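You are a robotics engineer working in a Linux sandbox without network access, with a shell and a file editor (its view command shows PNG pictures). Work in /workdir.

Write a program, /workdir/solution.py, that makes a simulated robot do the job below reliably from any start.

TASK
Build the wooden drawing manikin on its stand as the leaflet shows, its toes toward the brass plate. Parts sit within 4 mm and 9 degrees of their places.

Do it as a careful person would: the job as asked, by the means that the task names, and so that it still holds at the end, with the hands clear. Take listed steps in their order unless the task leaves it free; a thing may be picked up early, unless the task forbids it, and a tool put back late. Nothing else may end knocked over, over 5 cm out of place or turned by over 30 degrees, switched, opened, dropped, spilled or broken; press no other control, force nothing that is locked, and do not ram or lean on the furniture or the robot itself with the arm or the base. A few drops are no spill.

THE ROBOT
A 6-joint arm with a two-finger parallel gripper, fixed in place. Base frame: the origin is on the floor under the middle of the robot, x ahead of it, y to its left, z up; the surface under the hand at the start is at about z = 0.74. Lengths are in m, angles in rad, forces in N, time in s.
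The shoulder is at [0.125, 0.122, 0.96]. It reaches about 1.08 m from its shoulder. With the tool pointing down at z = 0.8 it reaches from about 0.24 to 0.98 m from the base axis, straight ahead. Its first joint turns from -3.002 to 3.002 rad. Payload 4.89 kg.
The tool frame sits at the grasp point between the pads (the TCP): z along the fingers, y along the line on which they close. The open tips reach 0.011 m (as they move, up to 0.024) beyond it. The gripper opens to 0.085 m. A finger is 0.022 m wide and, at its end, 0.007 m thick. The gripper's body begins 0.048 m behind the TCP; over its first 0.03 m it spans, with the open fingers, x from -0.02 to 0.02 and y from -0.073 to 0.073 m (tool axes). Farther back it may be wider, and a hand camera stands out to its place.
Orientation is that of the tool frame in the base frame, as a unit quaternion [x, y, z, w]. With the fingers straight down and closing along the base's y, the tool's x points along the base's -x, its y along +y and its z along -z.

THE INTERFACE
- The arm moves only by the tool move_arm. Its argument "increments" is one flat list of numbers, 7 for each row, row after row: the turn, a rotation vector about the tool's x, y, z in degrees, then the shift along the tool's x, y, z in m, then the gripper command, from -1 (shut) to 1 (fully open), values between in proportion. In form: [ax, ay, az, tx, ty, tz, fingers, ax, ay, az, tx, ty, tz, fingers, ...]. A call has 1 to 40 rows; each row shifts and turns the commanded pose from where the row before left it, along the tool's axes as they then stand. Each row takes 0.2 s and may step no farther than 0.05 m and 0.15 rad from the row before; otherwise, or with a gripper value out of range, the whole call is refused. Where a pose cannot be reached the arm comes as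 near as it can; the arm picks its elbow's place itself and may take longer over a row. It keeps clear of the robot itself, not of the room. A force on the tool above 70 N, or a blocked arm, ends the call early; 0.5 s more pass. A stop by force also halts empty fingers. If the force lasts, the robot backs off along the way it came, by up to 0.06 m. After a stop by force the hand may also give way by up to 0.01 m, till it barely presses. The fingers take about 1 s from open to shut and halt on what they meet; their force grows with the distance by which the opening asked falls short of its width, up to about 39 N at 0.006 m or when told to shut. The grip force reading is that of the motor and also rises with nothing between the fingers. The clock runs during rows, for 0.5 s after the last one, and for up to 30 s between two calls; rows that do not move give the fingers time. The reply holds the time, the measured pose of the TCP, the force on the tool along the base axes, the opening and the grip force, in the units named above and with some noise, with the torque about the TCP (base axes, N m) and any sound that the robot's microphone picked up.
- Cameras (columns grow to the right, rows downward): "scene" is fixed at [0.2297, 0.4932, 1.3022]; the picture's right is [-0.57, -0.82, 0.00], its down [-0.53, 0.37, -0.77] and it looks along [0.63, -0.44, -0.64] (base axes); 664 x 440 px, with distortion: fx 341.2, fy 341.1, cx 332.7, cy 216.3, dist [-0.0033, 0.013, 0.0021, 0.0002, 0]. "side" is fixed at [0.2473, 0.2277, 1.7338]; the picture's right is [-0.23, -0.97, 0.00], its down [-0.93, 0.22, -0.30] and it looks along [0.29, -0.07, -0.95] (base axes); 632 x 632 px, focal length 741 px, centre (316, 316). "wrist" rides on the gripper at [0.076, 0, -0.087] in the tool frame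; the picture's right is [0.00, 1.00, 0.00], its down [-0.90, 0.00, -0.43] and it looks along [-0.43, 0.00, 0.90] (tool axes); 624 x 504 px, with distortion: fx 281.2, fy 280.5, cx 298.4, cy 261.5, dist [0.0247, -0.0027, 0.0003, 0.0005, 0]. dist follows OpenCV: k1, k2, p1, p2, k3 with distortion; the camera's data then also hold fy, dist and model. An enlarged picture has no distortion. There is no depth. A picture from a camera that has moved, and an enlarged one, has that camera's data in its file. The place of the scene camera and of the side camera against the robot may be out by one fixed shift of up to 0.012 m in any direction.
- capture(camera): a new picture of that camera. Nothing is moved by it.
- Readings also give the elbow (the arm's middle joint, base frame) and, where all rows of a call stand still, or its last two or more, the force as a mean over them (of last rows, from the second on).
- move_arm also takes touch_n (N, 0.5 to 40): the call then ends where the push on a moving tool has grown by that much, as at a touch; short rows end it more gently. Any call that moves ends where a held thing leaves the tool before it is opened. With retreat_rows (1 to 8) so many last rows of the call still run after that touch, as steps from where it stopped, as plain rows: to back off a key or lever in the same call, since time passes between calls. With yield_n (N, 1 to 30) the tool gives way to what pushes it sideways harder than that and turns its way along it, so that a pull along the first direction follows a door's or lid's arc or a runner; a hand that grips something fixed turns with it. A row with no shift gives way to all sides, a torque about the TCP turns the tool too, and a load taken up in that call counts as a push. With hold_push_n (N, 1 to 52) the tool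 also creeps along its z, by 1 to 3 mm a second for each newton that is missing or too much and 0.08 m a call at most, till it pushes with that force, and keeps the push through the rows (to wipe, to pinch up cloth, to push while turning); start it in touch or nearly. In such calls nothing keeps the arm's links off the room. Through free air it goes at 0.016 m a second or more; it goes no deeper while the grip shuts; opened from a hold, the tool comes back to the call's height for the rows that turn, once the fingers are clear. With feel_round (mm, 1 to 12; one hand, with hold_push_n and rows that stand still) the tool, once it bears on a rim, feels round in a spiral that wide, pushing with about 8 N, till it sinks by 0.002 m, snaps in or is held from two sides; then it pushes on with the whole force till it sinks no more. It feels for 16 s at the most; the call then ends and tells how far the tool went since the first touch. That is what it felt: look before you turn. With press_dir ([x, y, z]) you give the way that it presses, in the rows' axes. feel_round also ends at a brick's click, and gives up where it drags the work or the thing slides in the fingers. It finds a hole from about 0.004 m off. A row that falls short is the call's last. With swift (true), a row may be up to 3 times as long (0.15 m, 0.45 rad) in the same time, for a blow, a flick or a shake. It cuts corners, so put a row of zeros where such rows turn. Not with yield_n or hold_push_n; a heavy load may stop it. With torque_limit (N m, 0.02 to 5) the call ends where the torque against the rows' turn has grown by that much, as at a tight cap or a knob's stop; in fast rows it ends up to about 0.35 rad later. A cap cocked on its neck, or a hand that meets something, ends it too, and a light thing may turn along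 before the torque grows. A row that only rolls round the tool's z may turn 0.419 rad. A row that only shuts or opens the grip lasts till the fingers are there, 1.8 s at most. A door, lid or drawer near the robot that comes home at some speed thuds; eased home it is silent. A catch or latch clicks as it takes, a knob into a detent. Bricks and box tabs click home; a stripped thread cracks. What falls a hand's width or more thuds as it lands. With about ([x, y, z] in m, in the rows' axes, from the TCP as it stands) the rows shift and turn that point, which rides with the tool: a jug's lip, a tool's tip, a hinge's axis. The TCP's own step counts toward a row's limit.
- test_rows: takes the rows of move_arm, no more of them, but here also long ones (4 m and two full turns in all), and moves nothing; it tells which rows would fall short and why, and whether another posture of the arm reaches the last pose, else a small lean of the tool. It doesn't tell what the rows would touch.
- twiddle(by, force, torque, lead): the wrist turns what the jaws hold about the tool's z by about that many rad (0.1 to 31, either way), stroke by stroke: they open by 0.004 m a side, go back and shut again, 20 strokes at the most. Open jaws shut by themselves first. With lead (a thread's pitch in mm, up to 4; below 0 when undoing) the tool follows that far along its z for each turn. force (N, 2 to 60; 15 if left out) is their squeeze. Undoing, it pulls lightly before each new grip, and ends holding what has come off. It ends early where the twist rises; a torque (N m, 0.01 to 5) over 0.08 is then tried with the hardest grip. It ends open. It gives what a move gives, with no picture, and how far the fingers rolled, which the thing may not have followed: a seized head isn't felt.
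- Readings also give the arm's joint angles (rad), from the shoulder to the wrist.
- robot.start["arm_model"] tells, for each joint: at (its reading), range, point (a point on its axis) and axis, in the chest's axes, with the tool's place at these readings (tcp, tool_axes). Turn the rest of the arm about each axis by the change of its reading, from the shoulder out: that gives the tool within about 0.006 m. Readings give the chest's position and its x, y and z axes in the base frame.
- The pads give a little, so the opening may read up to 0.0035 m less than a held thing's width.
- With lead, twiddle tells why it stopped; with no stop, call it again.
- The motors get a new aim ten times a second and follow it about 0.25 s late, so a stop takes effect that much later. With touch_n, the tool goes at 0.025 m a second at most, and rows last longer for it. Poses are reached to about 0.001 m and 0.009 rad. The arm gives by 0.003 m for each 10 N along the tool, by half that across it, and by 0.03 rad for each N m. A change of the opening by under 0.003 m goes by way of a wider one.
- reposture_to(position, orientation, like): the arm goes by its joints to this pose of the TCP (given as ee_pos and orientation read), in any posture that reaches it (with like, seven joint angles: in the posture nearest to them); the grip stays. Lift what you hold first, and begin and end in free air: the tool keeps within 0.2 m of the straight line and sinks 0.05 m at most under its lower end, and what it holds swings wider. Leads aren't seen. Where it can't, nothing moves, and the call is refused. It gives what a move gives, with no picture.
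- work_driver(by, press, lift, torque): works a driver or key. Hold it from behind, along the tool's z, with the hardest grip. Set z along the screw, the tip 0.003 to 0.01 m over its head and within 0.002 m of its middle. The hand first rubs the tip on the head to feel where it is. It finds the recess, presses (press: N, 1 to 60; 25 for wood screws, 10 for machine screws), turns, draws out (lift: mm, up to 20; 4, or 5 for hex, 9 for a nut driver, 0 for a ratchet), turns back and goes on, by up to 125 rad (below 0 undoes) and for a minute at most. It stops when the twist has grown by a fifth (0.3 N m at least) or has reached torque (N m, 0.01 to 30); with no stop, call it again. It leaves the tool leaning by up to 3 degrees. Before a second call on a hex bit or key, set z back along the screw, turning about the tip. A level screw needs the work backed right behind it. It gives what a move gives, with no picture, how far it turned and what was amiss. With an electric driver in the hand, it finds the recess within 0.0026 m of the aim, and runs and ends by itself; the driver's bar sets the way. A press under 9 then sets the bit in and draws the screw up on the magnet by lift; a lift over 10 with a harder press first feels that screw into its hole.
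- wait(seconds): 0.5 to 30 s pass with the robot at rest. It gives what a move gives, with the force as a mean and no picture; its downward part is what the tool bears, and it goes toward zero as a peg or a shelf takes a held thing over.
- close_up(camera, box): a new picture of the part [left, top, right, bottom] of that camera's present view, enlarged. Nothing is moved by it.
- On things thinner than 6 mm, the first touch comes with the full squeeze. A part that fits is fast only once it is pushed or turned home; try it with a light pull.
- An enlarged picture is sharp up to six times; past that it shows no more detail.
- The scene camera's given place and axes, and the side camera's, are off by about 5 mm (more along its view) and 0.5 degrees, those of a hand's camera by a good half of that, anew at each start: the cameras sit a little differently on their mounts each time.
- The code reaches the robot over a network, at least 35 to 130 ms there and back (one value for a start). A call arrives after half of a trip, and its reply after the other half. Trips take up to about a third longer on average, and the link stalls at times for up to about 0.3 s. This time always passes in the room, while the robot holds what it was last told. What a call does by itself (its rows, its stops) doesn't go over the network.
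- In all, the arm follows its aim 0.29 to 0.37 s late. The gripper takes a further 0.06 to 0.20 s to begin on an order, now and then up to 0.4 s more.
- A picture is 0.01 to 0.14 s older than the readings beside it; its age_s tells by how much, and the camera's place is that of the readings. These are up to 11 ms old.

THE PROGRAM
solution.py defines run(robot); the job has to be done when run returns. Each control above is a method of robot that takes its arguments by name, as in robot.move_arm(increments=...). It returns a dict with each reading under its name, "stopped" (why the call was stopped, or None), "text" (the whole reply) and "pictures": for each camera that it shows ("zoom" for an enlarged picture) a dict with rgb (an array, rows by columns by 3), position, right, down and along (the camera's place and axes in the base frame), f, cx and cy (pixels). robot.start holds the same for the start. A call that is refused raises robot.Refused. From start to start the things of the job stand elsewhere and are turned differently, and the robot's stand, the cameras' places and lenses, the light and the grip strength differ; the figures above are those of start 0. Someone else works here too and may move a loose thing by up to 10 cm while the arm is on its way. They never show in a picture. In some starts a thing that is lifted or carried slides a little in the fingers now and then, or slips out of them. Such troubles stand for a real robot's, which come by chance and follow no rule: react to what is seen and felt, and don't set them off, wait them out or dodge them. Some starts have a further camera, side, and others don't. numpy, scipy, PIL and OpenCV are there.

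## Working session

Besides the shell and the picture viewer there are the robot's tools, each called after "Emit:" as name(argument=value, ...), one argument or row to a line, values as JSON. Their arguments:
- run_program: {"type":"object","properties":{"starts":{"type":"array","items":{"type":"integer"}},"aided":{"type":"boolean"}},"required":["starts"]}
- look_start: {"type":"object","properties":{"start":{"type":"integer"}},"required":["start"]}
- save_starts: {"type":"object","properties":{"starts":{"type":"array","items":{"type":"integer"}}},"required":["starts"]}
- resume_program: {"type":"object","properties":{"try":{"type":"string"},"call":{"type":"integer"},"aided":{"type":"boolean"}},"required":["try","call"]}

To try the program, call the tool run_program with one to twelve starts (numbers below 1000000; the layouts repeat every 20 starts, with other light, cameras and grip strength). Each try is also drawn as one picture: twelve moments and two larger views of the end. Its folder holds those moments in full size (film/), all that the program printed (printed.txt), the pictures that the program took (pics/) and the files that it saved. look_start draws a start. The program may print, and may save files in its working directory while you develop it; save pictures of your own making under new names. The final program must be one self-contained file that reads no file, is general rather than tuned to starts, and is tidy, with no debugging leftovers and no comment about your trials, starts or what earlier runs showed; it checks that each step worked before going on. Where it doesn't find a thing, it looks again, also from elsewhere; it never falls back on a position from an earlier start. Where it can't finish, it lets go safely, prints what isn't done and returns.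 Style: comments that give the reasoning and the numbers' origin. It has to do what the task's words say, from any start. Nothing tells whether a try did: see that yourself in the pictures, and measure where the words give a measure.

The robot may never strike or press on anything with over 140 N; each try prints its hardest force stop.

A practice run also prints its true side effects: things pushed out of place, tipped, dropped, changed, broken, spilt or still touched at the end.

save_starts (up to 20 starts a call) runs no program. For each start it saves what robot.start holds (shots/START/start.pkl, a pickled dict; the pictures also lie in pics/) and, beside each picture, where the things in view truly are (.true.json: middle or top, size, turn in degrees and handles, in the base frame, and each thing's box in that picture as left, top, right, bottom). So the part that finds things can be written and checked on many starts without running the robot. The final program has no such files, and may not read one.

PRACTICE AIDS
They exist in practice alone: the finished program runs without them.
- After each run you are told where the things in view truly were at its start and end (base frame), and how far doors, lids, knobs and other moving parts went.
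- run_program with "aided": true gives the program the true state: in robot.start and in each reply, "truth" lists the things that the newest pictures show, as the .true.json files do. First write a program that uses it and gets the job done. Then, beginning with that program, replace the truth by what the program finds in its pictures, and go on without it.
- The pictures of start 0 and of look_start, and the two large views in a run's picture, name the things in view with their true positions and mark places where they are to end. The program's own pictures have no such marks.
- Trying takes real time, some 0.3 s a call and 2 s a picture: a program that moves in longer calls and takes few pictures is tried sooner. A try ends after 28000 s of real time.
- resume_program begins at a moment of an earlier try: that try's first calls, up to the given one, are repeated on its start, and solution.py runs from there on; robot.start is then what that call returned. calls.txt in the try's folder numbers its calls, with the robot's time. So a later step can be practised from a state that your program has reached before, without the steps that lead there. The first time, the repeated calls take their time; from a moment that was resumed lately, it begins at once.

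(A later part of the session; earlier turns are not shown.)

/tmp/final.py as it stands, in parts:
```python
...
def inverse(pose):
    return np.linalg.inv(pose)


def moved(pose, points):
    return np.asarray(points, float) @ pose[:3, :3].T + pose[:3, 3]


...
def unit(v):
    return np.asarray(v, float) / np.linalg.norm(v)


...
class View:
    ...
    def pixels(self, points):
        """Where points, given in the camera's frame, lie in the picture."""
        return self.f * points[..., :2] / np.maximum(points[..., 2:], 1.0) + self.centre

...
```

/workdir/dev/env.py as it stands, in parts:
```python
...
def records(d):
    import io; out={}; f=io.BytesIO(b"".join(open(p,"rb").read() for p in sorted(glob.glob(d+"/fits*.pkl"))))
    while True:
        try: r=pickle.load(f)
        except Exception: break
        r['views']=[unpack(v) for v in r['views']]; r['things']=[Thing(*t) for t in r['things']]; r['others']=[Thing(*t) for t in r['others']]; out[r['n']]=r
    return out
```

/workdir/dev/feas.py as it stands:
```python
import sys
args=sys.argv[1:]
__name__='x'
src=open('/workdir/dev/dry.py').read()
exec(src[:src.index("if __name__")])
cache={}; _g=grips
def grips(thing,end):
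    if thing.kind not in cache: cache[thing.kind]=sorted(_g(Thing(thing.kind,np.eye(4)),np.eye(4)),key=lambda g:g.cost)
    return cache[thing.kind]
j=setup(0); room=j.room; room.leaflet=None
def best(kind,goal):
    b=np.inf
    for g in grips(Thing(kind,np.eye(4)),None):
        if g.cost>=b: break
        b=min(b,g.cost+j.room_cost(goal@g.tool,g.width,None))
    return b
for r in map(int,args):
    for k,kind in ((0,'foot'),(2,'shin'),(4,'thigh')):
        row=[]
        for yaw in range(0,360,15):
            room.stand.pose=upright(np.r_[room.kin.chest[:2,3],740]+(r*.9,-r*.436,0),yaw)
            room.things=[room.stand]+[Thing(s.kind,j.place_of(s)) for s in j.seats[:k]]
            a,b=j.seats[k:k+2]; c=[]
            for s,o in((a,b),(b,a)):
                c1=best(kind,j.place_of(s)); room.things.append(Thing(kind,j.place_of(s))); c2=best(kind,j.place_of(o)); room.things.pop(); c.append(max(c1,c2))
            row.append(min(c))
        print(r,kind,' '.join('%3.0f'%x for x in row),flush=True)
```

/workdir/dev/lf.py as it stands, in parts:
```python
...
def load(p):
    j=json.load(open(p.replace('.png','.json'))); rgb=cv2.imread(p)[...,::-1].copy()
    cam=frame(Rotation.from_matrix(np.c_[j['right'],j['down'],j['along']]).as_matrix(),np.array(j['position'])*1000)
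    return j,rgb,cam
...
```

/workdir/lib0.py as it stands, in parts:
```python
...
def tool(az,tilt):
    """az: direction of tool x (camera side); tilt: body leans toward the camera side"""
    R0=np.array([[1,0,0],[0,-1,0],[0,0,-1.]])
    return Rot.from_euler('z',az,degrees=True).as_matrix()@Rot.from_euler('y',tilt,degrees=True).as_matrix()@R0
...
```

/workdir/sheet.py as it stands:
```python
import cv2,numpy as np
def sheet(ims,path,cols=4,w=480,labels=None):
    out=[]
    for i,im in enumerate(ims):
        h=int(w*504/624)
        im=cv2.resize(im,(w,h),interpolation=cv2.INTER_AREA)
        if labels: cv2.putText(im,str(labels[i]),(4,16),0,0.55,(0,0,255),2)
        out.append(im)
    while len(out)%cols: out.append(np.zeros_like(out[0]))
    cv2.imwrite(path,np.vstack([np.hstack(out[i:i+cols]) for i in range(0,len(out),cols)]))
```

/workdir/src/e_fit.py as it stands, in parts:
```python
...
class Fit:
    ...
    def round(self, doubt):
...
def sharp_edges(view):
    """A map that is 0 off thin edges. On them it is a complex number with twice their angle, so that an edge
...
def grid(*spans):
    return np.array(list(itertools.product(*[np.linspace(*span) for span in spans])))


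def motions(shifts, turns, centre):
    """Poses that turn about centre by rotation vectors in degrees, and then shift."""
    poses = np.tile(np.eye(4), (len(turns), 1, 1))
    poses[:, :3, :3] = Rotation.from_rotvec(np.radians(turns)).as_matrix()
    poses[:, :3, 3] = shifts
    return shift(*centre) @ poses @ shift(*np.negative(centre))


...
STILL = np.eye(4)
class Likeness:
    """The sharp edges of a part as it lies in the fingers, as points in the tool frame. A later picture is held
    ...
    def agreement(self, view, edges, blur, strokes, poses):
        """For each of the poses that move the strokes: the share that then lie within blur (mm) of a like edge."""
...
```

Emit:
run_program(
  starts=[249,246,244,259],
  aided=true,
)

```text
start 249: the program ran to its end; ended at 1116 s after 643 calls; force stops 0; side effects: none; picture: runs/027_start249/film.png
truly, at the start (base frame, m): manikin stand middle [0.386, 0.115, 0.856], turned 150.0 degrees; manikin foot middle [0.408, 0.299, 0.75], turned 130.0 degrees; manikin foot middle [0.667, 0.429, 0.75], turned 123.0 degrees; manikin shin middle [0.639, 0.183, 0.786], turned -80.0 degrees; manikin shin middle [0.686, 0.313, 0.786], turned -80.0 degrees; manikin thigh middle [0.697, 0.254, 0.787], turned -80.0 degrees; manikin thigh middle [0.708, 0.195, 0.787], turned -80.0 degrees; manikin pelvis middle [0.625, -0.21, 0.754], turned 97.0 degrees; manikin waist ball middle [0.581, 0.058, 0.749], turned -31.0 degrees; manikin chest middle [0.504, -0.143, 0.773], turned -93.0 degrees; manikin head middle [0.587, -0.071, 0.76], turned 144.0 degrees; manikin upper arm middle [0.412, -0.038, 0.752], turned -93.0 degrees; manikin forearm middle [0.618, 0.301, 0.784], turned -80.0 degrees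; manikin upper arm middle [0.432, -0.135, 0.752], turned -61.0 degrees; manikin forearm middle [0.629, 0.242, 0.784], turned -80.0 degrees; leaflet middle [0.785, -0.127, 0.873], turned -94.0 degrees
truly, at the end (base frame, m): manikin stand middle [0.386, 0.11, 0.856], turned -154.0 degrees; manikin foot middle [0.369, 0.108, 0.77], turned -154.0 degrees; manikin foot middle [0.398, 0.122, 0.77], turned -154.0 degrees; manikin shin middle [0.403, 0.112, 0.814], turned -170.0 degrees; manikin shin middle [0.374, 0.098, 0.814], turned -144.0 degrees; manikin thigh middle [0.374, 0.098, 0.873], turned -133.0 degrees; manikin thigh middle [0.403, 0.111, 0.873], turned -117.0 degrees; manikin pelvis middle [0.389, 0.105, 0.912], turned 26.0 degrees; manikin waist ball middle [0.389, 0.105, 0.935], turned 26.0 degrees; manikin chest middle [0.389, 0.105, 0.977], turned 26.0 degrees; manikin head middle [0.389, 0.105, 1.02], turned -173.0 degrees; manikin upper arm middle [0.328, 0.075, 0.989], turned -154.0 degrees; manikin forearm middle [0.302, 0.062, 1.022], turned -157.0 degrees; manikin upper arm middle [0.449, 0.134, 0.989], turned 26.0 degrees; manikin forearm middle [0.475, 0.147, 1.022], turned -154.0 degrees
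Trying again: the waist ball was not caught between the fingers.

start 246: the program ran to its end; ended at 1296 s after 774 calls; force stops 0; side effects: none; picture: runs/027_start246/film.png
truly, at the start (base frame, m): manikin stand middle [0.476, -0.131, 0.856], turned 51.0 degrees; manikin foot middle [0.631, 0.041, 0.75], turned 109.0 degrees; manikin foot middle [0.611, -0.245, 0.75], turned 36.0 degrees; manikin shin middle [0.676, -0.123, 0.786], turned -172.0 degrees; manikin shin middle [0.805, -0.175, 0.786], turned -172.0 degrees; manikin thigh middle [0.745, -0.183, 0.787], turned -172.0 degrees; manikin thigh middle [0.686, -0.192, 0.787], turned -172.0 degrees; manikin pelvis middle [0.284, -0.304, 0.754], turned -4.0 degrees; manikin waist ball middle [0.617, -0.332, 0.749], turned 151.0 degrees; manikin chest middle [0.376, -0.498, 0.773], turned 37.0 degrees; manikin head middle [0.49, -0.308, 0.76], turned 19.0 degrees; manikin upper arm middle [0.414, -0.286, 0.752], turned -117.0 degrees; manikin forearm middle [0.794, -0.105, 0.784], turned -172.0 degrees; manikin upper arm middle [0.356, -0.373, 0.752], turned -162.0 degrees; manikin forearm middle [0.735, -0.114, 0.784], turned -172.0 degrees
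truly, at the end (base frame, m): manikin stand middle [0.476, -0.131, 0.856], turned 51.0 degrees; manikin foot middle [0.47, -0.147, 0.77], turned 51.0 degrees; manikin foot middle [0.49, -0.122, 0.77], turned 52.0 degrees; manikin shin middle [0.461, -0.14, 0.814], turned 164.0 degrees; manikin shin middle [0.481, -0.115, 0.814], turned 168.0 degrees; manikin thigh middle [0.461, -0.14, 0.873], turned 109.0 degrees; manikin thigh middle [0.481, -0.115, 0.873], turned 157.0 degrees; manikin pelvis middle [0.471, -0.127, 0.912], turned 51.0 degrees; manikin waist ball middle [0.471, -0.127, 0.935], turned -129.0 degrees; manikin chest middle [0.471, -0.127, 0.977], turned 51.0 degrees; manikin head middle [0.471, -0.127, 1.02], turned 59.0 degrees; manikin upper arm middle [0.514, -0.075, 0.989], turned 51.0 degrees; manikin forearm middle [0.41, -0.201, 1.022], turned 51.0 degrees; manikin upper arm middle [0.428, -0.179, 0.989], turned -129.0 degrees; manikin forearm middle [0.532, -0.053, 1.022], turned -130.0 degrees
Trying again: the arm did not arrive (stopped in row 1: the held thing left the tool; the commanded pose is now the measured one).
Trying again: the thigh slipped out of the fingers.
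Trying again: the upper arm did not stay on.

start 244: the program ran to its end; ended at 965 s after 571 calls; force stops 0; side effects: none; picture: runs/027_start244/film.png
truly, at the start (base frame, m): manikin stand middle [0.505, 0.093, 0.856], turned 9.0 degrees; manikin foot middle [0.377, 0.167, 0.75], turned -73.0 degrees; manikin foot middle [0.585, 0.381, 0.75], turned 47.0 degrees; manikin shin middle [0.384, 0.265, 0.786], turned -99.0 degrees; manikin shin middle [0.471, 0.373, 0.786], turned -99.0 degrees; manikin thigh middle [0.462, 0.314, 0.787], turned -99.0 degrees; manikin thigh middle [0.453, 0.255, 0.787], turned -99.0 degrees; manikin pelvis middle [0.324, -0.134, 0.754], turned 129.0 degrees; manikin waist ball middle [0.621, 0.049, 0.749], turned 103.0 degrees; manikin chest middle [0.34, 0.026, 0.773], turned -73.0 degrees; manikin head middle [0.583, -0.098, 0.76], turned -25.0 degrees; manikin upper arm middle [0.513, -0.164, 0.752], turned -125.0 degrees; manikin forearm middle [0.402, 0.384, 0.784], turned -99.0 degrees; manikin upper arm middle [0.411, -0.081, 0.752], turned -89.0 degrees; manikin forearm middle [0.393, 0.325, 0.784], turned -99.0 degrees; leaflet middle [0.786, -0.161, 0.873], turned -95.0 degrees
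truly, at the end (base frame, m): manikin stand middle [0.505, 0.094, 0.856], turned 9.0 degrees; manikin foot middle [0.49, 0.085, 0.77], turned 9.0 degrees; manikin foot middle [0.522, 0.091, 0.77], turned 9.0 degrees; manikin shin middle [0.52, 0.102, 0.814], turned 168.0 degrees; manikin shin middle [0.488, 0.097, 0.814], turned -48.0 degrees; manikin thigh middle [0.52, 0.102, 0.873], turned -106.0 degrees; manikin thigh middle [0.488, 0.097, 0.873], turned -163.0 degrees; manikin pelvis middle [0.504, 0.099, 0.912], turned -171.0 degrees; manikin waist ball middle [0.504, 0.099, 0.935], turned -171.0 degrees; manikin chest middle [0.504, 0.099, 0.977], turned 9.0 degrees; manikin head middle [0.504, 0.099, 1.02], turned 22.0 degrees; manikin upper arm middle [0.438, 0.089, 0.989], turned -171.0 degrees; manikin forearm middle [0.6, 0.114, 1.022], turned -172.0 degrees; manikin upper arm middle [0.571, 0.11, 0.989], turned 9.0 degrees; manikin forearm middle [0.409, 0.084, 1.022], turned -171.0 degrees

start 259: the program ran to its end; ended at 995 s after 603 calls; force stops 0; side effects: none; picture: runs/027_start259/film.png
truly, at the start (base frame, m): manikin stand middle [0.632, -0.371, 0.856], turned 50.0 degrees; manikin foot middle [0.637, -0.131, 0.75], turned 100.0 degrees; manikin foot middle [0.417, -0.232, 0.75], turned -36.0 degrees; manikin shin middle [0.755, -0.283, 0.786], turned -114.0 degrees; manikin shin middle [0.869, -0.203, 0.786], turned -114.0 degrees; manikin thigh middle [0.844, -0.258, 0.787], turned -114.0 degrees; manikin thigh middle [0.819, -0.312, 0.787], turned -114.0 degrees; manikin pelvis middle [0.561, -0.25, 0.754], turned -78.0 degrees; manikin waist ball middle [0.565, -0.165, 0.749], turned -43.0 degrees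; manikin chest middle [0.364, -0.497, 0.773], turned 65.0 degrees; manikin head middle [0.452, -0.393, 0.76], turned -113.0 degrees; manikin upper arm middle [0.481, -0.307, 0.752], turned -163.0 degrees; manikin forearm middle [0.805, -0.174, 0.784], turned -114.0 degrees; manikin upper arm middle [0.328, -0.406, 0.752], turned -126.0 degrees; manikin forearm middle [0.78, -0.229, 0.784], turned -114.0 degrees
truly, at the end (base frame, m): manikin stand middle [0.632, -0.371, 0.856], turned 50.0 degrees; manikin foot middle [0.646, -0.362, 0.77], turned 50.0 degrees; manikin foot middle [0.625, -0.387, 0.77], turned 51.0 degrees; manikin shin middle [0.617, -0.38, 0.814], turned -72.0 degrees; manikin shin middle [0.637, -0.355, 0.814], turned -120.0 degrees; manikin thigh middle [0.637, -0.355, 0.873], turned -106.0 degrees; manikin thigh middle [0.617, -0.38, 0.873], turned -149.0 degrees; manikin pelvis middle [0.627, -0.368, 0.912], turned -130.0 degrees; manikin waist ball middle [0.627, -0.368, 0.935], turned -130.0 degrees; manikin chest middle [0.627, -0.368, 0.977], turned 50.0 degrees; manikin head middle [0.627, -0.367, 1.02], turned -135.0 degrees; manikin upper arm middle [0.584, -0.419, 0.989], turned -130.0 degrees; manikin forearm middle [0.566, -0.442, 1.022], turned -130.0 degrees; manikin upper arm middle [0.67, -0.316, 0.989], turned 50.0 degrees; manikin forearm middle [0.689, -0.293, 1.022], turned -130.0 degrees
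```

```bash
cd /workdir; for s in 249 246 244 259; do echo == $s; grep -E "leant|blocked|TURN|BACKED|TROUBLE|STOP|  !  *[a-z_]* .*\{" runs/027_start$s/log.txt | cut -c1-220 | head -12; grep -c "MEASURE STAND" runs/027_start$s/log.txt; grep VERDICT runs/027_start$s/log.txt | sed 's/.*VERDICT//; s/  */ /g' | tr '\n' ';'; echo; done; sed 's/over hover.*move/move/' /tmp/dA.txt /tmp/dB.txt | cut -c1-250; cat dev/feas2.py
```

```text
== 249
[176 #94] TURN from 105.34461903248508
[176 #94] TURN STAND 29.655380967514915 149.8
[318 #122] TURN STAND 26 179.5
[1066 #382] TROUBLE in take : the waist ball was not caught between the fingers
4
 foot [ 0.2 -0.1 -0. ] 0.0; foot [-0. 0. -0.] 0.0; shin [ 0. -0.5 0. ] ; shin [-0.2 -0.3 0. ] ; thigh [ 0. -0.5 0. ] ; thigh [0.3 0.6 0. ] ; pelvis [-0.5 -0.2 -0. ] 0.0; waist ball [-0.5 -0.2 -0. ] 0.0; chest [-0.5 -0.2 -0.6] 0.0; head [-0.5 -0.2 -1.1] ; upper arm [-0.5 0. -1.4] 0.0; upper arm [ 0.8 0. -1.4] 0.0; forearm [-2.2 -0.2 -3.1] 0.0; forearm [ 2.5 0.3 -3.1] -3.0;
== 246
[755 #257]   ! <genexpr> follow travel gap 0.1 F [-0.3, 0.7, 0.5] z 0.8614 STOP stopped in row 1: the held thing left the tool; the commanded pose is now the measured one 
[755 #257] TROUBLE in step : the arm did not arrive (stopped in row 1: the held thing left the tool; the commanded pose is now the measured one)
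[755 #258] TROUBLE in unload : the thigh slipped out of the fingers
[1631 #562]   ! fingers let_go place gap 24.2 F [0.0, -0.4, 0.2] z 1.0087  {'heard': 'thud, thud'}
[1650 #570] TROUBLE in step : the upper arm did not stay on
4
 foot [-0.2 0.3 -0. ] 1.0; foot [-0.2 0.1 -0. ] 0.0; shin [-0.4 0.2 0. ] ; shin [-0.4 -0. 0. ] ; thigh [-0.4 0.2 0. ] ; thigh [-0.4 -0. 0. ] ; pelvis [-0. 0.4 -0. ] 0.0; waist ball [-0. 0.4 -0. ] 0.0; chest [-0. 0.4 -0.6] 0.0; head [-0. 0.4 -1.1] ; upper arm [-0.8 1.1 -1.4] 0.0; upper arm [ 0.7 -0.3 -1.4] 0.0; forearm [-1.9 1.2 -3.1] 0.0; forearm [ 1.9 -0.4 -3.1] -1.0;
== 244
2
 foot [-0.2 -1. -0. ] 0.0; foot [ 0.3 -0.1 -0. ] 0.0; shin [-0.3 -0.4 0. ] ; shin [ 0.1 -0.4 0. ] ; thigh [-0.3 -0.4 0. ] ; thigh [ 0.1 -0.4 0. ] ; pelvis [-0.2 -0.9 -0. ] 0.0; waist ball [-0.2 -0.9 -0. ] 0.0; chest [-0.2 -0.9 -0.6] 0.0; head [-0.2 -0.9 -1.1] ; upper arm [-0.3 -0.5 -1.4] 0.0; upper arm [ 1. -0.5 -1.4] 0.0; forearm [-2.4 -0.9 -3.1] 0.0; forearm [ 3. -1.1 -3.1] -1.0;
== 259
2
 foot [-0.1 0.6 -0. ] 0.0; foot [-0.8 0.6 -0. ] 1.0; shin [-0.5 -0.3 0. ] ; shin [-0.5 0.5 0. ] ; thigh [-0.5 0.5 0. ] ; thigh [-0.5 -0.3 0. ] ; pelvis [-0.9 -0.2 -0. ] 0.0; waist ball [-0.9 -0.2 -0. ] 0.0; chest [-0.9 -0.2 -0.6] 0.0; head [-0.1 0.4 -1.1] ; upper arm [-0.9 -0.1 -1.4] 0.0; upper arm [-0.1 0.2 -1.4] 0.0; forearm [-2.8 -1.1 -3.1] 0.0; forearm [ 2.4 0.5 -3.1] 0.0;
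0 ['foot w17 cost 82', 'foot clear 4.5 q3 2.30', 'half foot 0'] stand views 4 move s 531 carry 215 cpu 148
1 ['forearm w14.9 cost 50'] stand views 5 move s 480 carry 199 cpu 138
2 [] stand views 5 move s 476 carry 184 cpu 221
3 [] stand views 5 move s 495 carry 194 cpu 139
4 ['foot clear 8.7 q3 2.67'] stand views 4 move s 477 carry 179 cpu 177
5 ['foot clear 2.1 q3 1.49', 'forearm w14.9 cost 50'] stand views 5 move s 491 carry 171 cpu 145
6 ['half foot 0', 'foot w17 cost 82', 'foot clear 4.5 q3 2.43'] stand views 4 move s 521 carry 198 cpu 167
7 ['half foot 0'] stand views 5 move s 524 carry 214 cpu 161
8 [] stand views 5 move s 470 carry 178 cpu 90
9 ['foot w17 cost 89', 'foot clear 4.5 q3 2.12', 'thigh clear 8.3 q3 2.73'] stand views 4 move s 494 carry 197 cpu 123
10 [] stand views 5 move s 480 carry 188 cpu 102
11 ['half foot 0'] stand views 5 move s 484 carry 193 cpu 139
12 ['half foot 0'] stand views 5 move s 503 carry 205 cpu 241
13 [] stand views 5 move s 514 carry 187 cpu 148
14 [] stand views 5 move s 480 carry 184 cpu 195
15 [] stand views 5 move s 481 carry 190 cpu 193
16 [] stand views 5 move s 498 carry 176 cpu 163
17 ['foot clear 3.1 q3 1.67'] stand views 5 move s 469 carry 182 cpu 105
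18 [] stand views 5 move s 481 carry 180 cpu 127
19 ['foot clear 4.8 q3 1.39'] stand views 4 move s 468 carry 180 cpu 122
import sys
args=sys.argv[1:]
s0=open('/workdir/dev/feas.py').read()
exec(s0[:s0.index('for r in map')].replace('args=sys.argv[1:]',''))
for r in map(int,args):
    for k in (0,2,4,6,7,8,9,10,12):
        row=[]
        for yaw in range(0,180,15):
            room.stand.pose=upright(np.r_[room.kin.chest[:2,3],740]+(r*.9,-r*.436,0),yaw)
            for s in j.seats: s.part=Thing(s.kind,j.place_of(s))
            room.things=[room.stand]+[s.part for s in j.seats[:k]]; kind=j.seats[k].kind
            if kind in('pelvis','waist ball','chest','head'): row.append(min(best(kind,j.place_of(j.seats[k])@about('z',t)) for t in (0,180))); continue
            a,b=j.seats[k:k+2]; c=[]
            for s,o in((a,b),(b,a))[:2 if k<6 else 1]:
                c1=best(kind,j.place_of(s)); room.things.append(s.part); c2=best(kind,j.place_of(o)); room.things.pop(); c.append(max(c1,c2))
            row.append(min(c))
        if max(row)>40 and (k>4 or r>600 or r in(300,380)): print(r,kind,' '.join('%3.0f'%x for x in row),flush=True)
```

View /workdir/runs/027_start244/film.png

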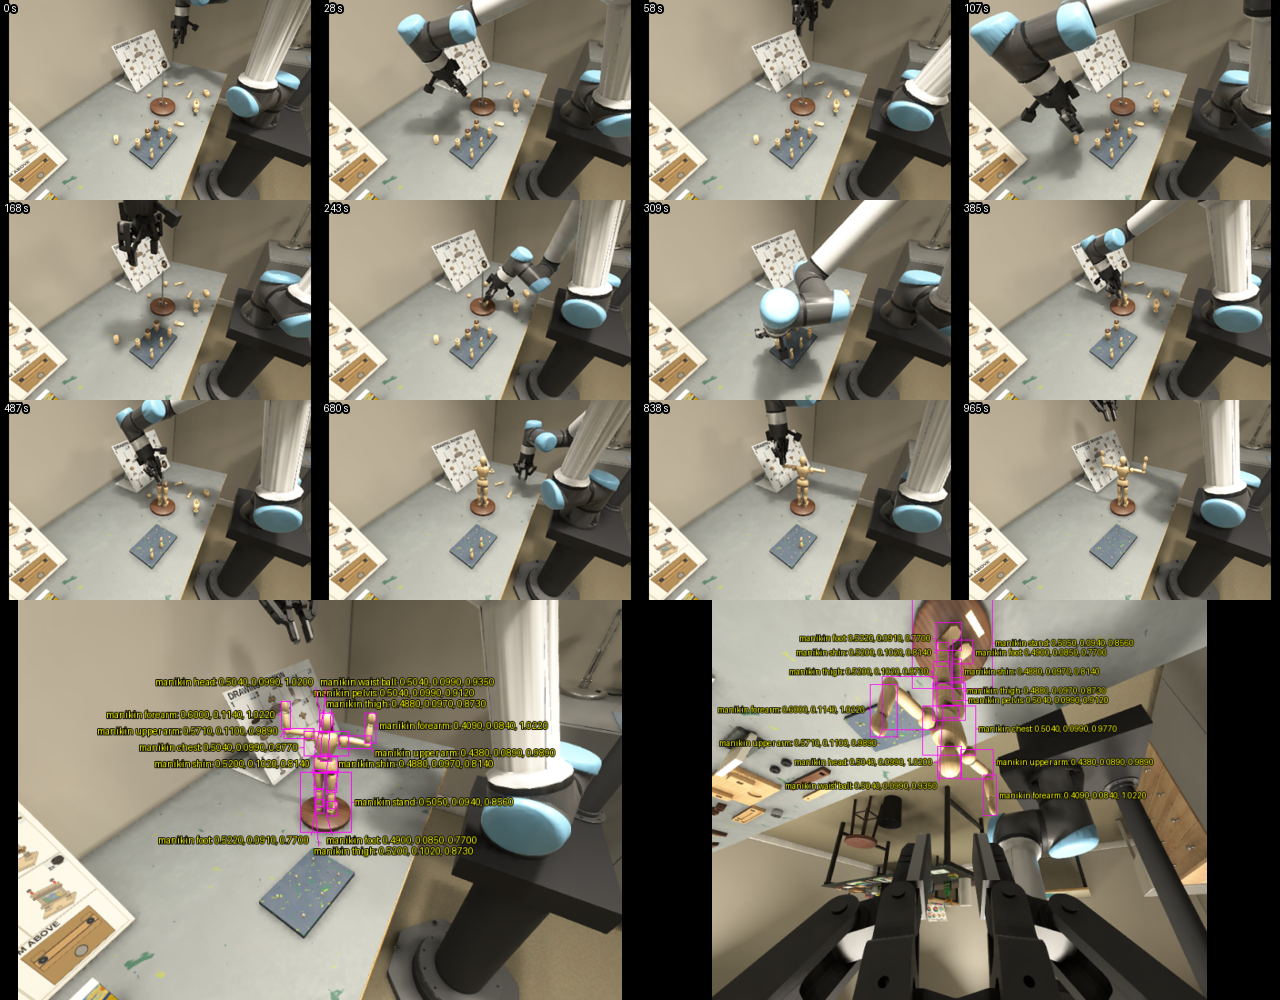

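```bash
cd /workdir; awk '/#5[3-7][0-9]\]/' runs/027_start246/log.txt | sed 's/  */ /g; s/\[ /[/g' | cut -c1-190 | sed -n 1,60p
```

```text
[1500 #530] rest [0.23 0.45 7.21] F [-0.35 0.04 -0.13] 
[1510 #531] feel [-0.05 -0.16 -1.09] F [0.14 -0.01 0.7 ] TOUCH 
[1512 #532] fit127 held upper arm gap 15.0 T [0.3 0.2 -0.6] yaw 0.2
[1512 #532] insert -> True calls 7 [-0.05 -0.16 -1.09]
[1518 #533] fingers let_go place gap 24.7 F [0.2, -1.0, 0.4] z 1.0039 
[1521 #535] fit128 check_seat upper arm [-0.99 -0.24 -0.35 -0.07 -0.11 -0.03] match 0.87 186 T [0.4 -0.4 -0.5] yaw 0.3
[1521 #535] home upper arm [-1. -0.2 -0.3 -0.1 -0.1 -0. ]
[1521 #535] ===== upper arm
[1527 #538] fit129 follow_play chest [0.55 0.07 -0.01 -0. 0.03 -0.1 ] match 0.98 95 T [-0.1 -0.1 -0.8] yaw 0.4
[1527 #538] arms chest [0.5 0.4] -0.1 upper arm [-41.5 0.4] -0.1
[1527 #538] take upper arm [414. -286. 753.] lean 0 cost 2 w 15 pitch 10 com [-3. 0. 22.]
[1539 #541] fit130 stand_has_moved stand [-0.78 -0.95 0. 0. 0. 0.55] match 0.88 66
[1540 #542] fingers reach come_over gap 24.7 F [-0.4, -0.9, 0.1] z 1.0211 
[1544 #544] fit131 stand_has_moved stand [-1.81 -1.43 0. 0. 0. 0.66] match 0.62 29
[1546 #545] fit132 come_over upper arm [-0.08 -0.27 0. 0. 0. -0.08] match 0.96 192 T [0.6 0.5 -0.6] yaw 0.3
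[1553 #548] fingers take _ gap 14.7 F [-0.3, 0.3, 0.1] z 0.7693 
[1589 #554] fit133 held upper arm gap 14.5 T [4.6 7.6 2.6] yaw 0.1
[1591 #555] fit134 stand_has_moved stand [-0.47 0.46 -0. 0. 0. 0.38] match 0.94 294
[1600 #557] fit135 held upper arm gap 14.5 T [4.4 7. 1.9] yaw 0.1
[1603 #558] fit136 stand_has_moved stand [-0.51 0.66 -0. 0. 0. 0.34] match 0.81 115
[1606 #559] feel [0.36 -0.39 12.34] F [-0.05 -0.19 -0.01] 
[1616 #560] feel [0.17 -0.16 1.34] F [0.16 -0.51 0.1 ] TOUCH 
[1619 #561] fit137 held upper arm gap 14.5 T [4.5 7.3 2. ] yaw 0.1
[1619 #561] insert -> True calls 3 [0.17 -0.16 1.34]
[1631 #562] ! fingers let_go place gap 24.2 F [0.0, -0.4, 0.2] z 1.0087 {'heard': 'thud, thud'}
[1634 #564] fit138 check_seat upper arm [-2.74 -0.87 -5.26 -0.19 -1.04 -0.18] match 0.38 66 T [-84.5 -101.2 4. ] yaw -0.5
[1650 #570] fit139 examine upper arm [1.92 -0.43 -4.31 -12.96 -5.72 -8.12] match 0.09 worst 0.04 211 T [-87.7 -105.3 -0.1] yaw 5.9 of [0.05 0.05 0.08 0.04 0.07 0.09 0.07 0.09]
[1650 #570] TROUBLE in step : the upper arm did not stay on
[1650 #570] FORGET upper arm [514. -75. 990.]
[1650 #570] ===== inspect
[1650 #570] MEASURE STAND
```

```bash
cd /workdir; ls runs/027_start246/ | grep -E "ov_13[2-8]|fits"; sed -n 185,312p src/e_fit.py; cat dev/sl2.py | head -40
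```

```text
fits1.pkl
fits2.pkl
ov_132_come_over_upper_arm.jpg
ov_133_slide_upper_arm.jpg
ov_134_stand_has_moved_stand.jpg
ov_135_slide_upper_arm.jpg
ov_136_stand_has_moved_stand.jpg
ov_137_slide_upper_arm.jpg
ov_138_check_seat_upper_arm.jpg
    rows, columns = np.indices(steep.shape, np.float32)

    def beside(step):
        return np.maximum(*[cv2.remap(steep, columns + s * np.cos(angle), rows + s * np.sin(angle), cv2.INTER_LINEAR)
                            for s in (-step, step)])

    # Soft shading is as steep 4 px aside. At this blur, Sobel gives twice the height of a step.
    rise = (steep - beside(4)) / 2 / (picture.mean(2) + 25)
    return np.where((steep >= beside(1)) & (rise > 0.025), np.exp(2j * angle) * rise ** 2 / (rise ** 2 + 0.05 ** 2), 0)


def grid(*spans):
    return np.array(list(itertools.product(*[np.linspace(*span) for span in spans])))


def motions(shifts, turns, centre):
    """Poses that turn about centre by rotation vectors in degrees, and then shift."""
    poses = np.tile(np.eye(4), (len(turns), 1, 1))
    poses[:, :3, :3] = Rotation.from_rotvec(np.radians(turns)).as_matrix()
    poses[:, :3, 3] = shifts
    return shift(*centre) @ poses @ shift(*np.negative(centre))


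# Round parts can also roll between the pads, which shows only in their peg, slot or flat hand:
# (the centre of that roll, how far it may go about each axis, the height above which the part isn't round).
# The forearm tapers by 4.6 degrees, and can rock by as much on its widest ring.
ROLLS = {"upper arm": ((26, 0, 7.62), (36, 0, 0), 14.3), "waist ball": ((0, 0, 9), (36, 36, 36), 17.5),
         "forearm": ((0, 0, 13.9), (5, 5, 45), 41)}
STILL = np.eye(4)


class Likeness:
    """The sharp edges of a part as it lies in the fingers, as points in the tool frame. A later picture is held
    against these rather than against the shape, whose fit from one close picture may be 2 mm off along the view."""

    def __init__(self, view, mount, thing, grip):
        self.mount, self.grip = mount, grip
        self.centre, self.spans, height = ROLLS.get(thing.kind, (None, None, np.inf))
        self.distance = np.linalg.norm(moved(grip, thing.shape.middle) - mount[:3, 3])
        part = [(piece, grip) for piece in thing.shape.pieces]
        hand = [(piece, STILL) for piece in finger_pieces(round(view.gap))]
        margin = int(0.8 * view.f / self.distance) + 1   # the outline may lie 0.8 mm outside the expected one
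        edges = sharp_edges(view) * cv2.dilate(silhouette(view, mount, part), np.ones((2 * margin - 1,) * 2))
        rows, columns = np.nonzero(edges)
        at, marks = np.c_[columns, rows], edges[rows, columns]

        def depths(pieces, aside=(0, 0)):
            rays = view.rays(at + aside) @ mount[:3, :3].T
            return np.min([piece.entry(moved(inverse(pose), mount[:3, 3]), rays @ pose[:3, :3])
                           for piece, pose in pieces], axis=0)

        depth, fingers = depths(part), depths(hand)
        beside = np.min([depths(part, aside * margin) for aside in grid((-1, 1, 3), (-1, 1, 3))], axis=0)
        depth = np.minimum(np.where(np.isinf(depth), beside, depth), 1e4)
        # Each edge is kept as two points one pixel apart, so that its direction turns with the part.
        angle = np.angle(marks) / 2
        strokes = np.stack([moved(mount, view.rays(ends) * depth[:, None])
                            for ends in (at, at + np.c_[-np.sin(angle), np.cos(angle)])])

        def some(weights):
            total = np.cumsum(weights * (depth < np.minimum(fingers, 1e4)) * np.abs(marks))
            return np.searchsorted(total, np.linspace(0.001, 0.999, 300) * total[-1]) if total.any() else []

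        # The pads let it slide only up and down the picture, so edges that run across count most.
        on_top, chosen = moved(inverse(grip), strokes[0])[:, 2] > height, some(1 + 3 * np.sin(angle) ** 2)
        self.strokes, self.on_top, self.top = strokes[:, chosen], on_top[chosen], strokes[:, some(on_top)]

    def agreement(self, view, edges, blur, strokes, poses):
        """For each of the poses that move the strokes: the share that then lie within blur (mm) of a like edge."""
        blur *= view.f / self.distance
        field = cv2.GaussianBlur(np.dstack([edges.real, edges.imag]).astype(np.float32), (0, 0), blur) * blur * 4
        scores = []
        for some in np.array_split(inverse(self.mount) @ poses, len(poses) // 1000 + 1):
            starts, ends = view.pixels(strokes[:, None] @ some[:, :3, :3].transpose(0, 2, 1) + some[:, None, :3, 3])
            found = cv2.remap(field, starts.astype(np.float32), None, cv2.INTER_LINEAR)
            x, y = (ends - starts).transpose(2, 0, 1)
            alike = (found[..., 0] * (y * y - x * x) - found[..., 1] * 2 * x * y) / (x * x + y * y)
            scores.append(np.clip(alike, 0, 1).mean(1))
        return np.concatenate(scores)

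    def slide(self, view, edges, roll):
        """The part's motion along the pads on top of that roll, STILL if clearly none; and its score."""
        down = unit(-view.tool[2, :3] * (1, 0, 1))
        strokes = np.where(self.on_top[:, None], moved(roll, self.strokes), self.strokes)

        def best(blur, values):
            """Of rows of (down, level, swing about the middle of the pads)."""
            poses = motions(values[:, :2] @ [down, np.cross(down, (0, 1, 0))], values[:, 2:] * (0, 1, 0), (0, 0, 5))
            # Where the picture leaves it open, the likelier motion is the one that gravity would give.
            scores = self.agreement(view, edges, blur, strokes, poses) - np.abs(values) @ (0.002, 0.012, 0.005)
            return scores.max(), values[scores.argmax()], poses[scores.argmax()]

        score, rough, _ = best(0.4, grid((-6, 18, 41), (-8, 8, 17), (-24, 24, 17)))
        unmoved = best(0.4, np.zeros((1, 3)))[0] + 0.08
        if score < max(unmoved, 0.3):   # below 0.3, something hides the part
            return STILL, unmoved
        return best(0.15, rough + grid((-1.2, 1.2, 13), (-1.5, 1.5, 13), (-3, 3, 13)))[2], score

    def roll(self, view, edges, slide):
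        """The roll that it has made on top of that slide, STILL if clearly none."""
        steps = np.minimum(3, np.divide(self.spans, 5))

        def best(blur, turns):
            poses = self.grip @ motions(0, turns, self.centre) @ inverse(self.grip)
            scores = self.agreement(view, edges, blur, self.top, slide @ poses)
            scores -= 0.01 * np.linalg.norm(turns / np.maximum(steps, 1), axis=1)
            return scores.max(), turns[scores.argmax()], poses[scores.argmax()]

        score, rough, _ = best(0.3, grid(*[(-span, span, int(2 * span / (step or 1)) + 1)
                                           for span, step in zip(self.spans, steps)]))
        if score < best(0.3, np.zeros((1, 3)))[0] + 0.08:
            return STILL
        return best(0.15, rough + grid(*[(-step, step, 9 if step else 1) for step in steps]))[2]

    def new_grip(self, view):
        """The part's pose in the tool frame if it has moved in the fingers, else None."""
        if not self.strokes.size:
            return None
        edges = sharp_edges(view)
        found = [(*self.slide(view, edges, STILL), STILL)]
        # A roll may pass for a slide and the other way round, so look for them in both orders.
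        for slide in [found[0][0]] + [STILL] * (found[0][0] is not STILL) if self.top.size else []:
            if (roll := self.roll(view, edges, slide)) is not STILL:
                found.append((*self.slide(view, edges, roll), roll))
        slide, _, roll = max(found, key=lambda way: way[1] + 0.01 * (way[2] is not STILL))
        return None if slide is STILL and roll is STILL else slide @ roll @ self.grip
exec(open('dev/env.py').read())
import re
old={}
src=open('dev/src_020pre/e_fit.py').read(); ns=dict(globals()); exec(src[src.index("# Round parts can also roll"):],ns)
kinds=sys.argv[2].split(',') if len(sys.argv)>2 else None
for run in sorted(glob.glob(sys.argv[1])):
    for n,r in records(run).items():
        if r['who']!='slide' or 'grip' not in r: continue
        t=r['things'][0]
        if kinds and t.kind not in kinds: continue
        a,b=r['views']
        t0=time.time()
        L=Likeness(a,r['mount'],t,r['grip']); g=L.new_grip(b); t1=time.time()
        go=ns['Likeness'](a,r['mount'],t,r['grip']).new_grip(b)
        def show(g):
            if g is None: return 'held'
            m=inverse(r['grip'])@g
            return f"{(b.tool@g)[:3,:3]@t.shape.middle+(b.tool@g)[:3,3]-moved(b.tool@r['grip'],t.shape.middle)} {d6(m)[3:]}"
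        e=r['err']; big=len(e)>1 and (np.linalg.norm(e[1])>2.2 or len(e)>2 and abs(float(e[2][4:]))>5)
        if g is not None or go is not None or big:
            print(run[5:],n,t.kind,*e,'| new',show(g),'| old',show(go),'|',[round(float(f[1]),2) for f in L.found],'%.1fs'%(t1-t0),flush=True)
```

```bash
cd /workdir; cat dev/env.py | head -40; cat > /tmp/v1.py <<'EOF'
exec(open('dev/env.py').read())
R=records('runs/027_start246')
r=R[133]; a,b=r['views']; t=r['things'][0]
L=Likeness(a,r['mount'],t,r['grip'])
def draw(v,m=np.eye(4)):
    im=v.rgb[...,::-1].copy()
    for u in v.pixels(moved(inverse(L.mount)@m,L.strokes[0])): cv2.circle(im,(int(u[0]),int(u[1])),1,(255,0,0),-1)
    return im
print(a.rgb.shape,b.rgb.shape,a.f,b.f,a.centre,b.centre)
cv2.imwrite('/tmp/v1.png',np.vstack([np.hstack([a.rgb[...,::-1],b.rgb[...,::-1]]),np.hstack([draw(a),draw(b)])]))
e=sharp_edges(b)
for d in (0,):
    vals=grid((-6,18,13),(-12,12,13),(0,0,1))
    down=unit(-b.tool[2,:3]*(1,0,1))
    poses=motions(vals[:,:2]@[down,np.cross(down,(0,1,0))],vals[:,2:]*(0,1,0),(0,0,5))
    print(np.round(L.agreement(b,e,0.4,L.strokes,poses).reshape(13,13),2))
print(b.tool[:3,:3].T@np.array([4.6,7.6,2.6]),down)
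EOF
python3 /tmp/v1.py
```

```text
import glob,pickle,time,sys
sys.path.insert(0,'/workdir')
for f in sorted(glob.glob('/workdir/src/[a-y]_*.py')): exec(compile(open(f).read(),f,'exec'))
from sheet import sheet
np.set_printoptions(precision=2,suppress=True,linewidth=170)
def overlay(view,mount,things,others=(),scale=1):
    im=view.rgb[...,::-1].copy()
    if scale!=1: im=cv2.resize(im,None,fx=scale,fy=scale,interpolation=cv2.INTER_CUBIC)
    at=outline(view,view.tool@mount,posed(things),posed(others),4)[1]
    for u in (at+.5)*scale-.5: cv2.circle(im,(int(round(u[0])),int(round(u[1]))),1,(255,0,0),-1)
    return im
def d6(T): return np.r_[T[:3,3],np.degrees(rotvec(T))]
def unpack(v): return View(dict(v,rgb=cv2.imdecode(v['rgb'],1)),v['tool'],v['gap'])
def records(d):
    import io; out={}; f=io.BytesIO(b"".join(open(p,"rb").read() for p in sorted(glob.glob(d+"/fits*.pkl"))))
    while True:
        try: r=pickle.load(f)
        except Exception: break
        r['views']=[unpack(v) for v in r['views']]; r['things']=[Thing(*t) for t in r['things']]; r['others']=[Thing(*t) for t in r['others']]; out[r['n']]=r
    return out
(503, 624, 3) (503, 624, 3) 813.9 804.8 [321.3 137.3] [319.8 138.5]
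[[0.3  0.15 0.16 0.14 0.15 0.1  0.12 0.11 0.08 0.17 0.13 0.11 0.11]
 [0.21 0.27 0.15 0.15 0.15 0.16 0.11 0.11 0.11 0.09 0.12 0.18 0.11]
 [0.12 0.22 0.21 0.16 0.12 0.12 0.11 0.11 0.1  0.1  0.1  0.1  0.19]
 [0.12 0.19 0.19 0.16 0.18 0.13 0.12 0.09 0.1  0.11 0.1  0.1  0.09]
 [0.11 0.13 0.23 0.15 0.12 0.18 0.14 0.13 0.08 0.09 0.12 0.11 0.09]
 [0.08 0.13 0.2  0.17 0.08 0.12 0.17 0.13 0.1  0.06 0.08 0.12 0.13]
 [0.09 0.11 0.14 0.25 0.17 0.07 0.11 0.19 0.15 0.09 0.06 0.09 0.12]
 [0.12 0.08 0.14 0.18 0.17 0.1  0.09 0.08 0.17 0.15 0.09 0.06 0.1 ]
 [0.13 0.08 0.08 0.16 0.25 0.17 0.06 0.1  0.1  0.14 0.16 0.08 0.07]
 [0.1  0.12 0.08 0.11 0.18 0.18 0.14 0.07 0.08 0.11 0.12 0.17 0.08]
 [0.05 0.15 0.09 0.07 0.13 0.23 0.17 0.07 0.09 0.08 0.1  0.1  0.16]
 [0.09 0.08 0.14 0.1  0.08 0.17 0.18 0.14 0.07 0.08 0.11 0.1  0.1 ]
 [0.06 0.06 0.13 0.09 0.1  0.11 0.24 0.16 0.1  0.09 0.07 0.1  0.1 ]]
[ 8.22 -1.23 -4.06] [0.17 0.   0.99]
```

View /tmp/v1.png

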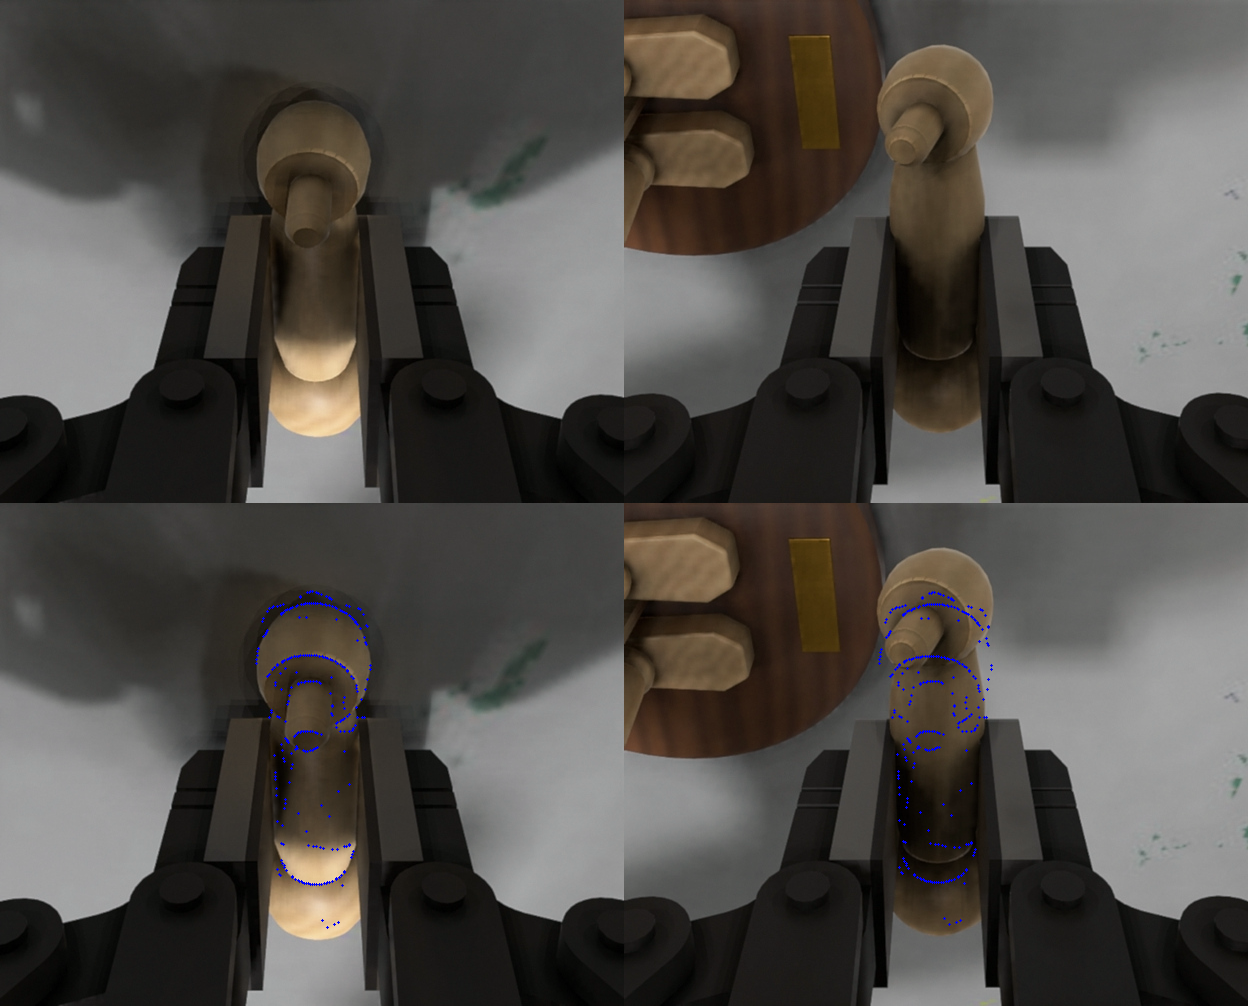

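```bash
cd /workdir; ls -d runs/02[0-7]* | tr '\n' ' '; cat > dev/sl3.py <<'EOF'
exec(open('dev/env.py').read())
out=[]
for run in sorted(glob.glob(sys.argv[1])):
    for n,r in records(run).items():
        if r['who']!='slide' or 'grip' not in r: continue
        t=r['things'][0]; a,b=r['views']
        L=Likeness(a,r['mount'],t,r['grip'])
        if not L.strokes.size: out.append((run,n,t.kind,-1,0,None)); continue
        e=sharp_edges(b); u=L.agreement(b,e,0.4,L.strokes,STILL[None])[0]
        err=r['err']; E=err[1] if len(err)>1 else np.full(3,np.nan)
        out.append((run,n,t.kind,u,b.tool[:3,:3].T@E,r if u<0.45 or np.linalg.norm(E)>2.5 else None))
pickle.dump([(a,b,c,d,e) for a,b,c,d,e,f in out],open(sys.argv[2],'wb'))
keep=[(run,n,dict(kind=k,u=u,E=E,mount=r['mount'],grip=r['grip'],views=[(v.rgb,v.f,v.centre,v.tool,v.gap) for v in r['views']])) for run,n,k,u,E,r in out if r]
pickle.dump(keep,open(sys.argv[2]+'.keep','wb'))
EOF
(python3 dev/sl3.py 'runs/02[1-4]*' /tmp/sA.pkl & python3 dev/sl3.py 'runs/02[5-7]*' /tmp/sB.pkl; wait); python3 - <<'EOF'
import pickle,numpy as np
np.set_printoptions(precision=1,suppress=True)
D=pickle.load(open('/tmp/sA.pkl','rb'))+pickle.load(open('/tmp/sB.pkl','rb'))
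print(len(D))
u=np.array([d[3] for d in D]); e=np.array([np.linalg.norm(d[4]) for d in D])
print('held', np.histogram(u[e<2.2],[-2,0,.1,.2,.25,.3,.35,.4,.5,.6,1])[0])
print('slid', np.histogram(u[e>=2.2],[-2,0,.1,.2,.25,.3,.35,.4,.5,.6,1])[0])
for d in D:
    if d[3]<0.3 and not np.linalg.norm(d[4])>2.2: print(d[0][5:],d[1],d[2],round(d[3],2),d[4])
EOF
```

```text
runs/021_start109 runs/021_start201 runs/021_start208 runs/021_start210 runs/021_start214 runs/021_start215 runs/022_start109 runs/023_start207 runs/023_start210 runs/023_start211 runs/023_start212 runs/023_start215 runs/023_start218 runs/024_start227 runs/024_start233 runs/025_start221 runs/025_start228 runs/025_start229 runs/025_start234 runs/025_start236 runs/025_start247 runs/026_start221 runs/026_start223 runs/026_start226 runs/026_start228 runs/026_start234 runs/026_start237 runs/027_start244 runs/027_start246 runs/027_start249 runs/027_start259 1599
held [   0    8    4    3    7    9   17   81  398 1021]
slid [ 0  1  9  1  0  0  2  6 13 19]
021_start109 24 foot 0.28 [ 0.1 -0.2 -0.1]
021_start109 40 shin 0.0 [-1.4 -0.2 -0.9]
021_start109 42 shin 0.2 [-0.8  0.  -1.6]
021_start109 44 shin 0.2 [-0.7 -0.5 -1.2]
021_start109 71 thigh 0.05 [-0.3 -0.3  0.1]
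021_start109 88 chest 0.29 [ 1.  -0.3 -1.5]
021_start208 60 thigh 0.0 [-0.2  0.   0.1]
023_start207 150 forearm 0.25 [ 0.   0.1 -0.8]
023_start211 80 thigh 0.25 [-0.1 -0.2 -0.2]
023_start218 69 thigh 0.26 [-0.3 -0.3 -0.4]
025_start229 24 foot 0.26 [ 1.1  0.2 -0.6]
025_start229 42 shin 0.03 [ 0.4  0.4 -0.1]
025_start229 44 shin 0.25 [-0.6  0.3 -0.6]
025_start229 46 shin 0.27 [ 0.   0.2 -0.3]
025_start236 160 thigh 0.02 [ 0.6 -0.   0.6]
025_start236 228 upper arm 0.2 [-0.2 -0.1  2.1]
026_start223 62 thigh 0.03 [-0.1 -0.2  0.5]
026_start226 24 foot 0.16 [0.8 0.3 1.5]
027_start244 79 thigh 0.0 [0.2 0.2 0.2]
027_start249 73 thigh 0.16 [-0.4 -0.   0.5]
027_start259 79 thigh 0.24 [0.6 0.  1.3]
027_start259 82 thigh 0.02 [ 0.5 -0.5  1.1]
```

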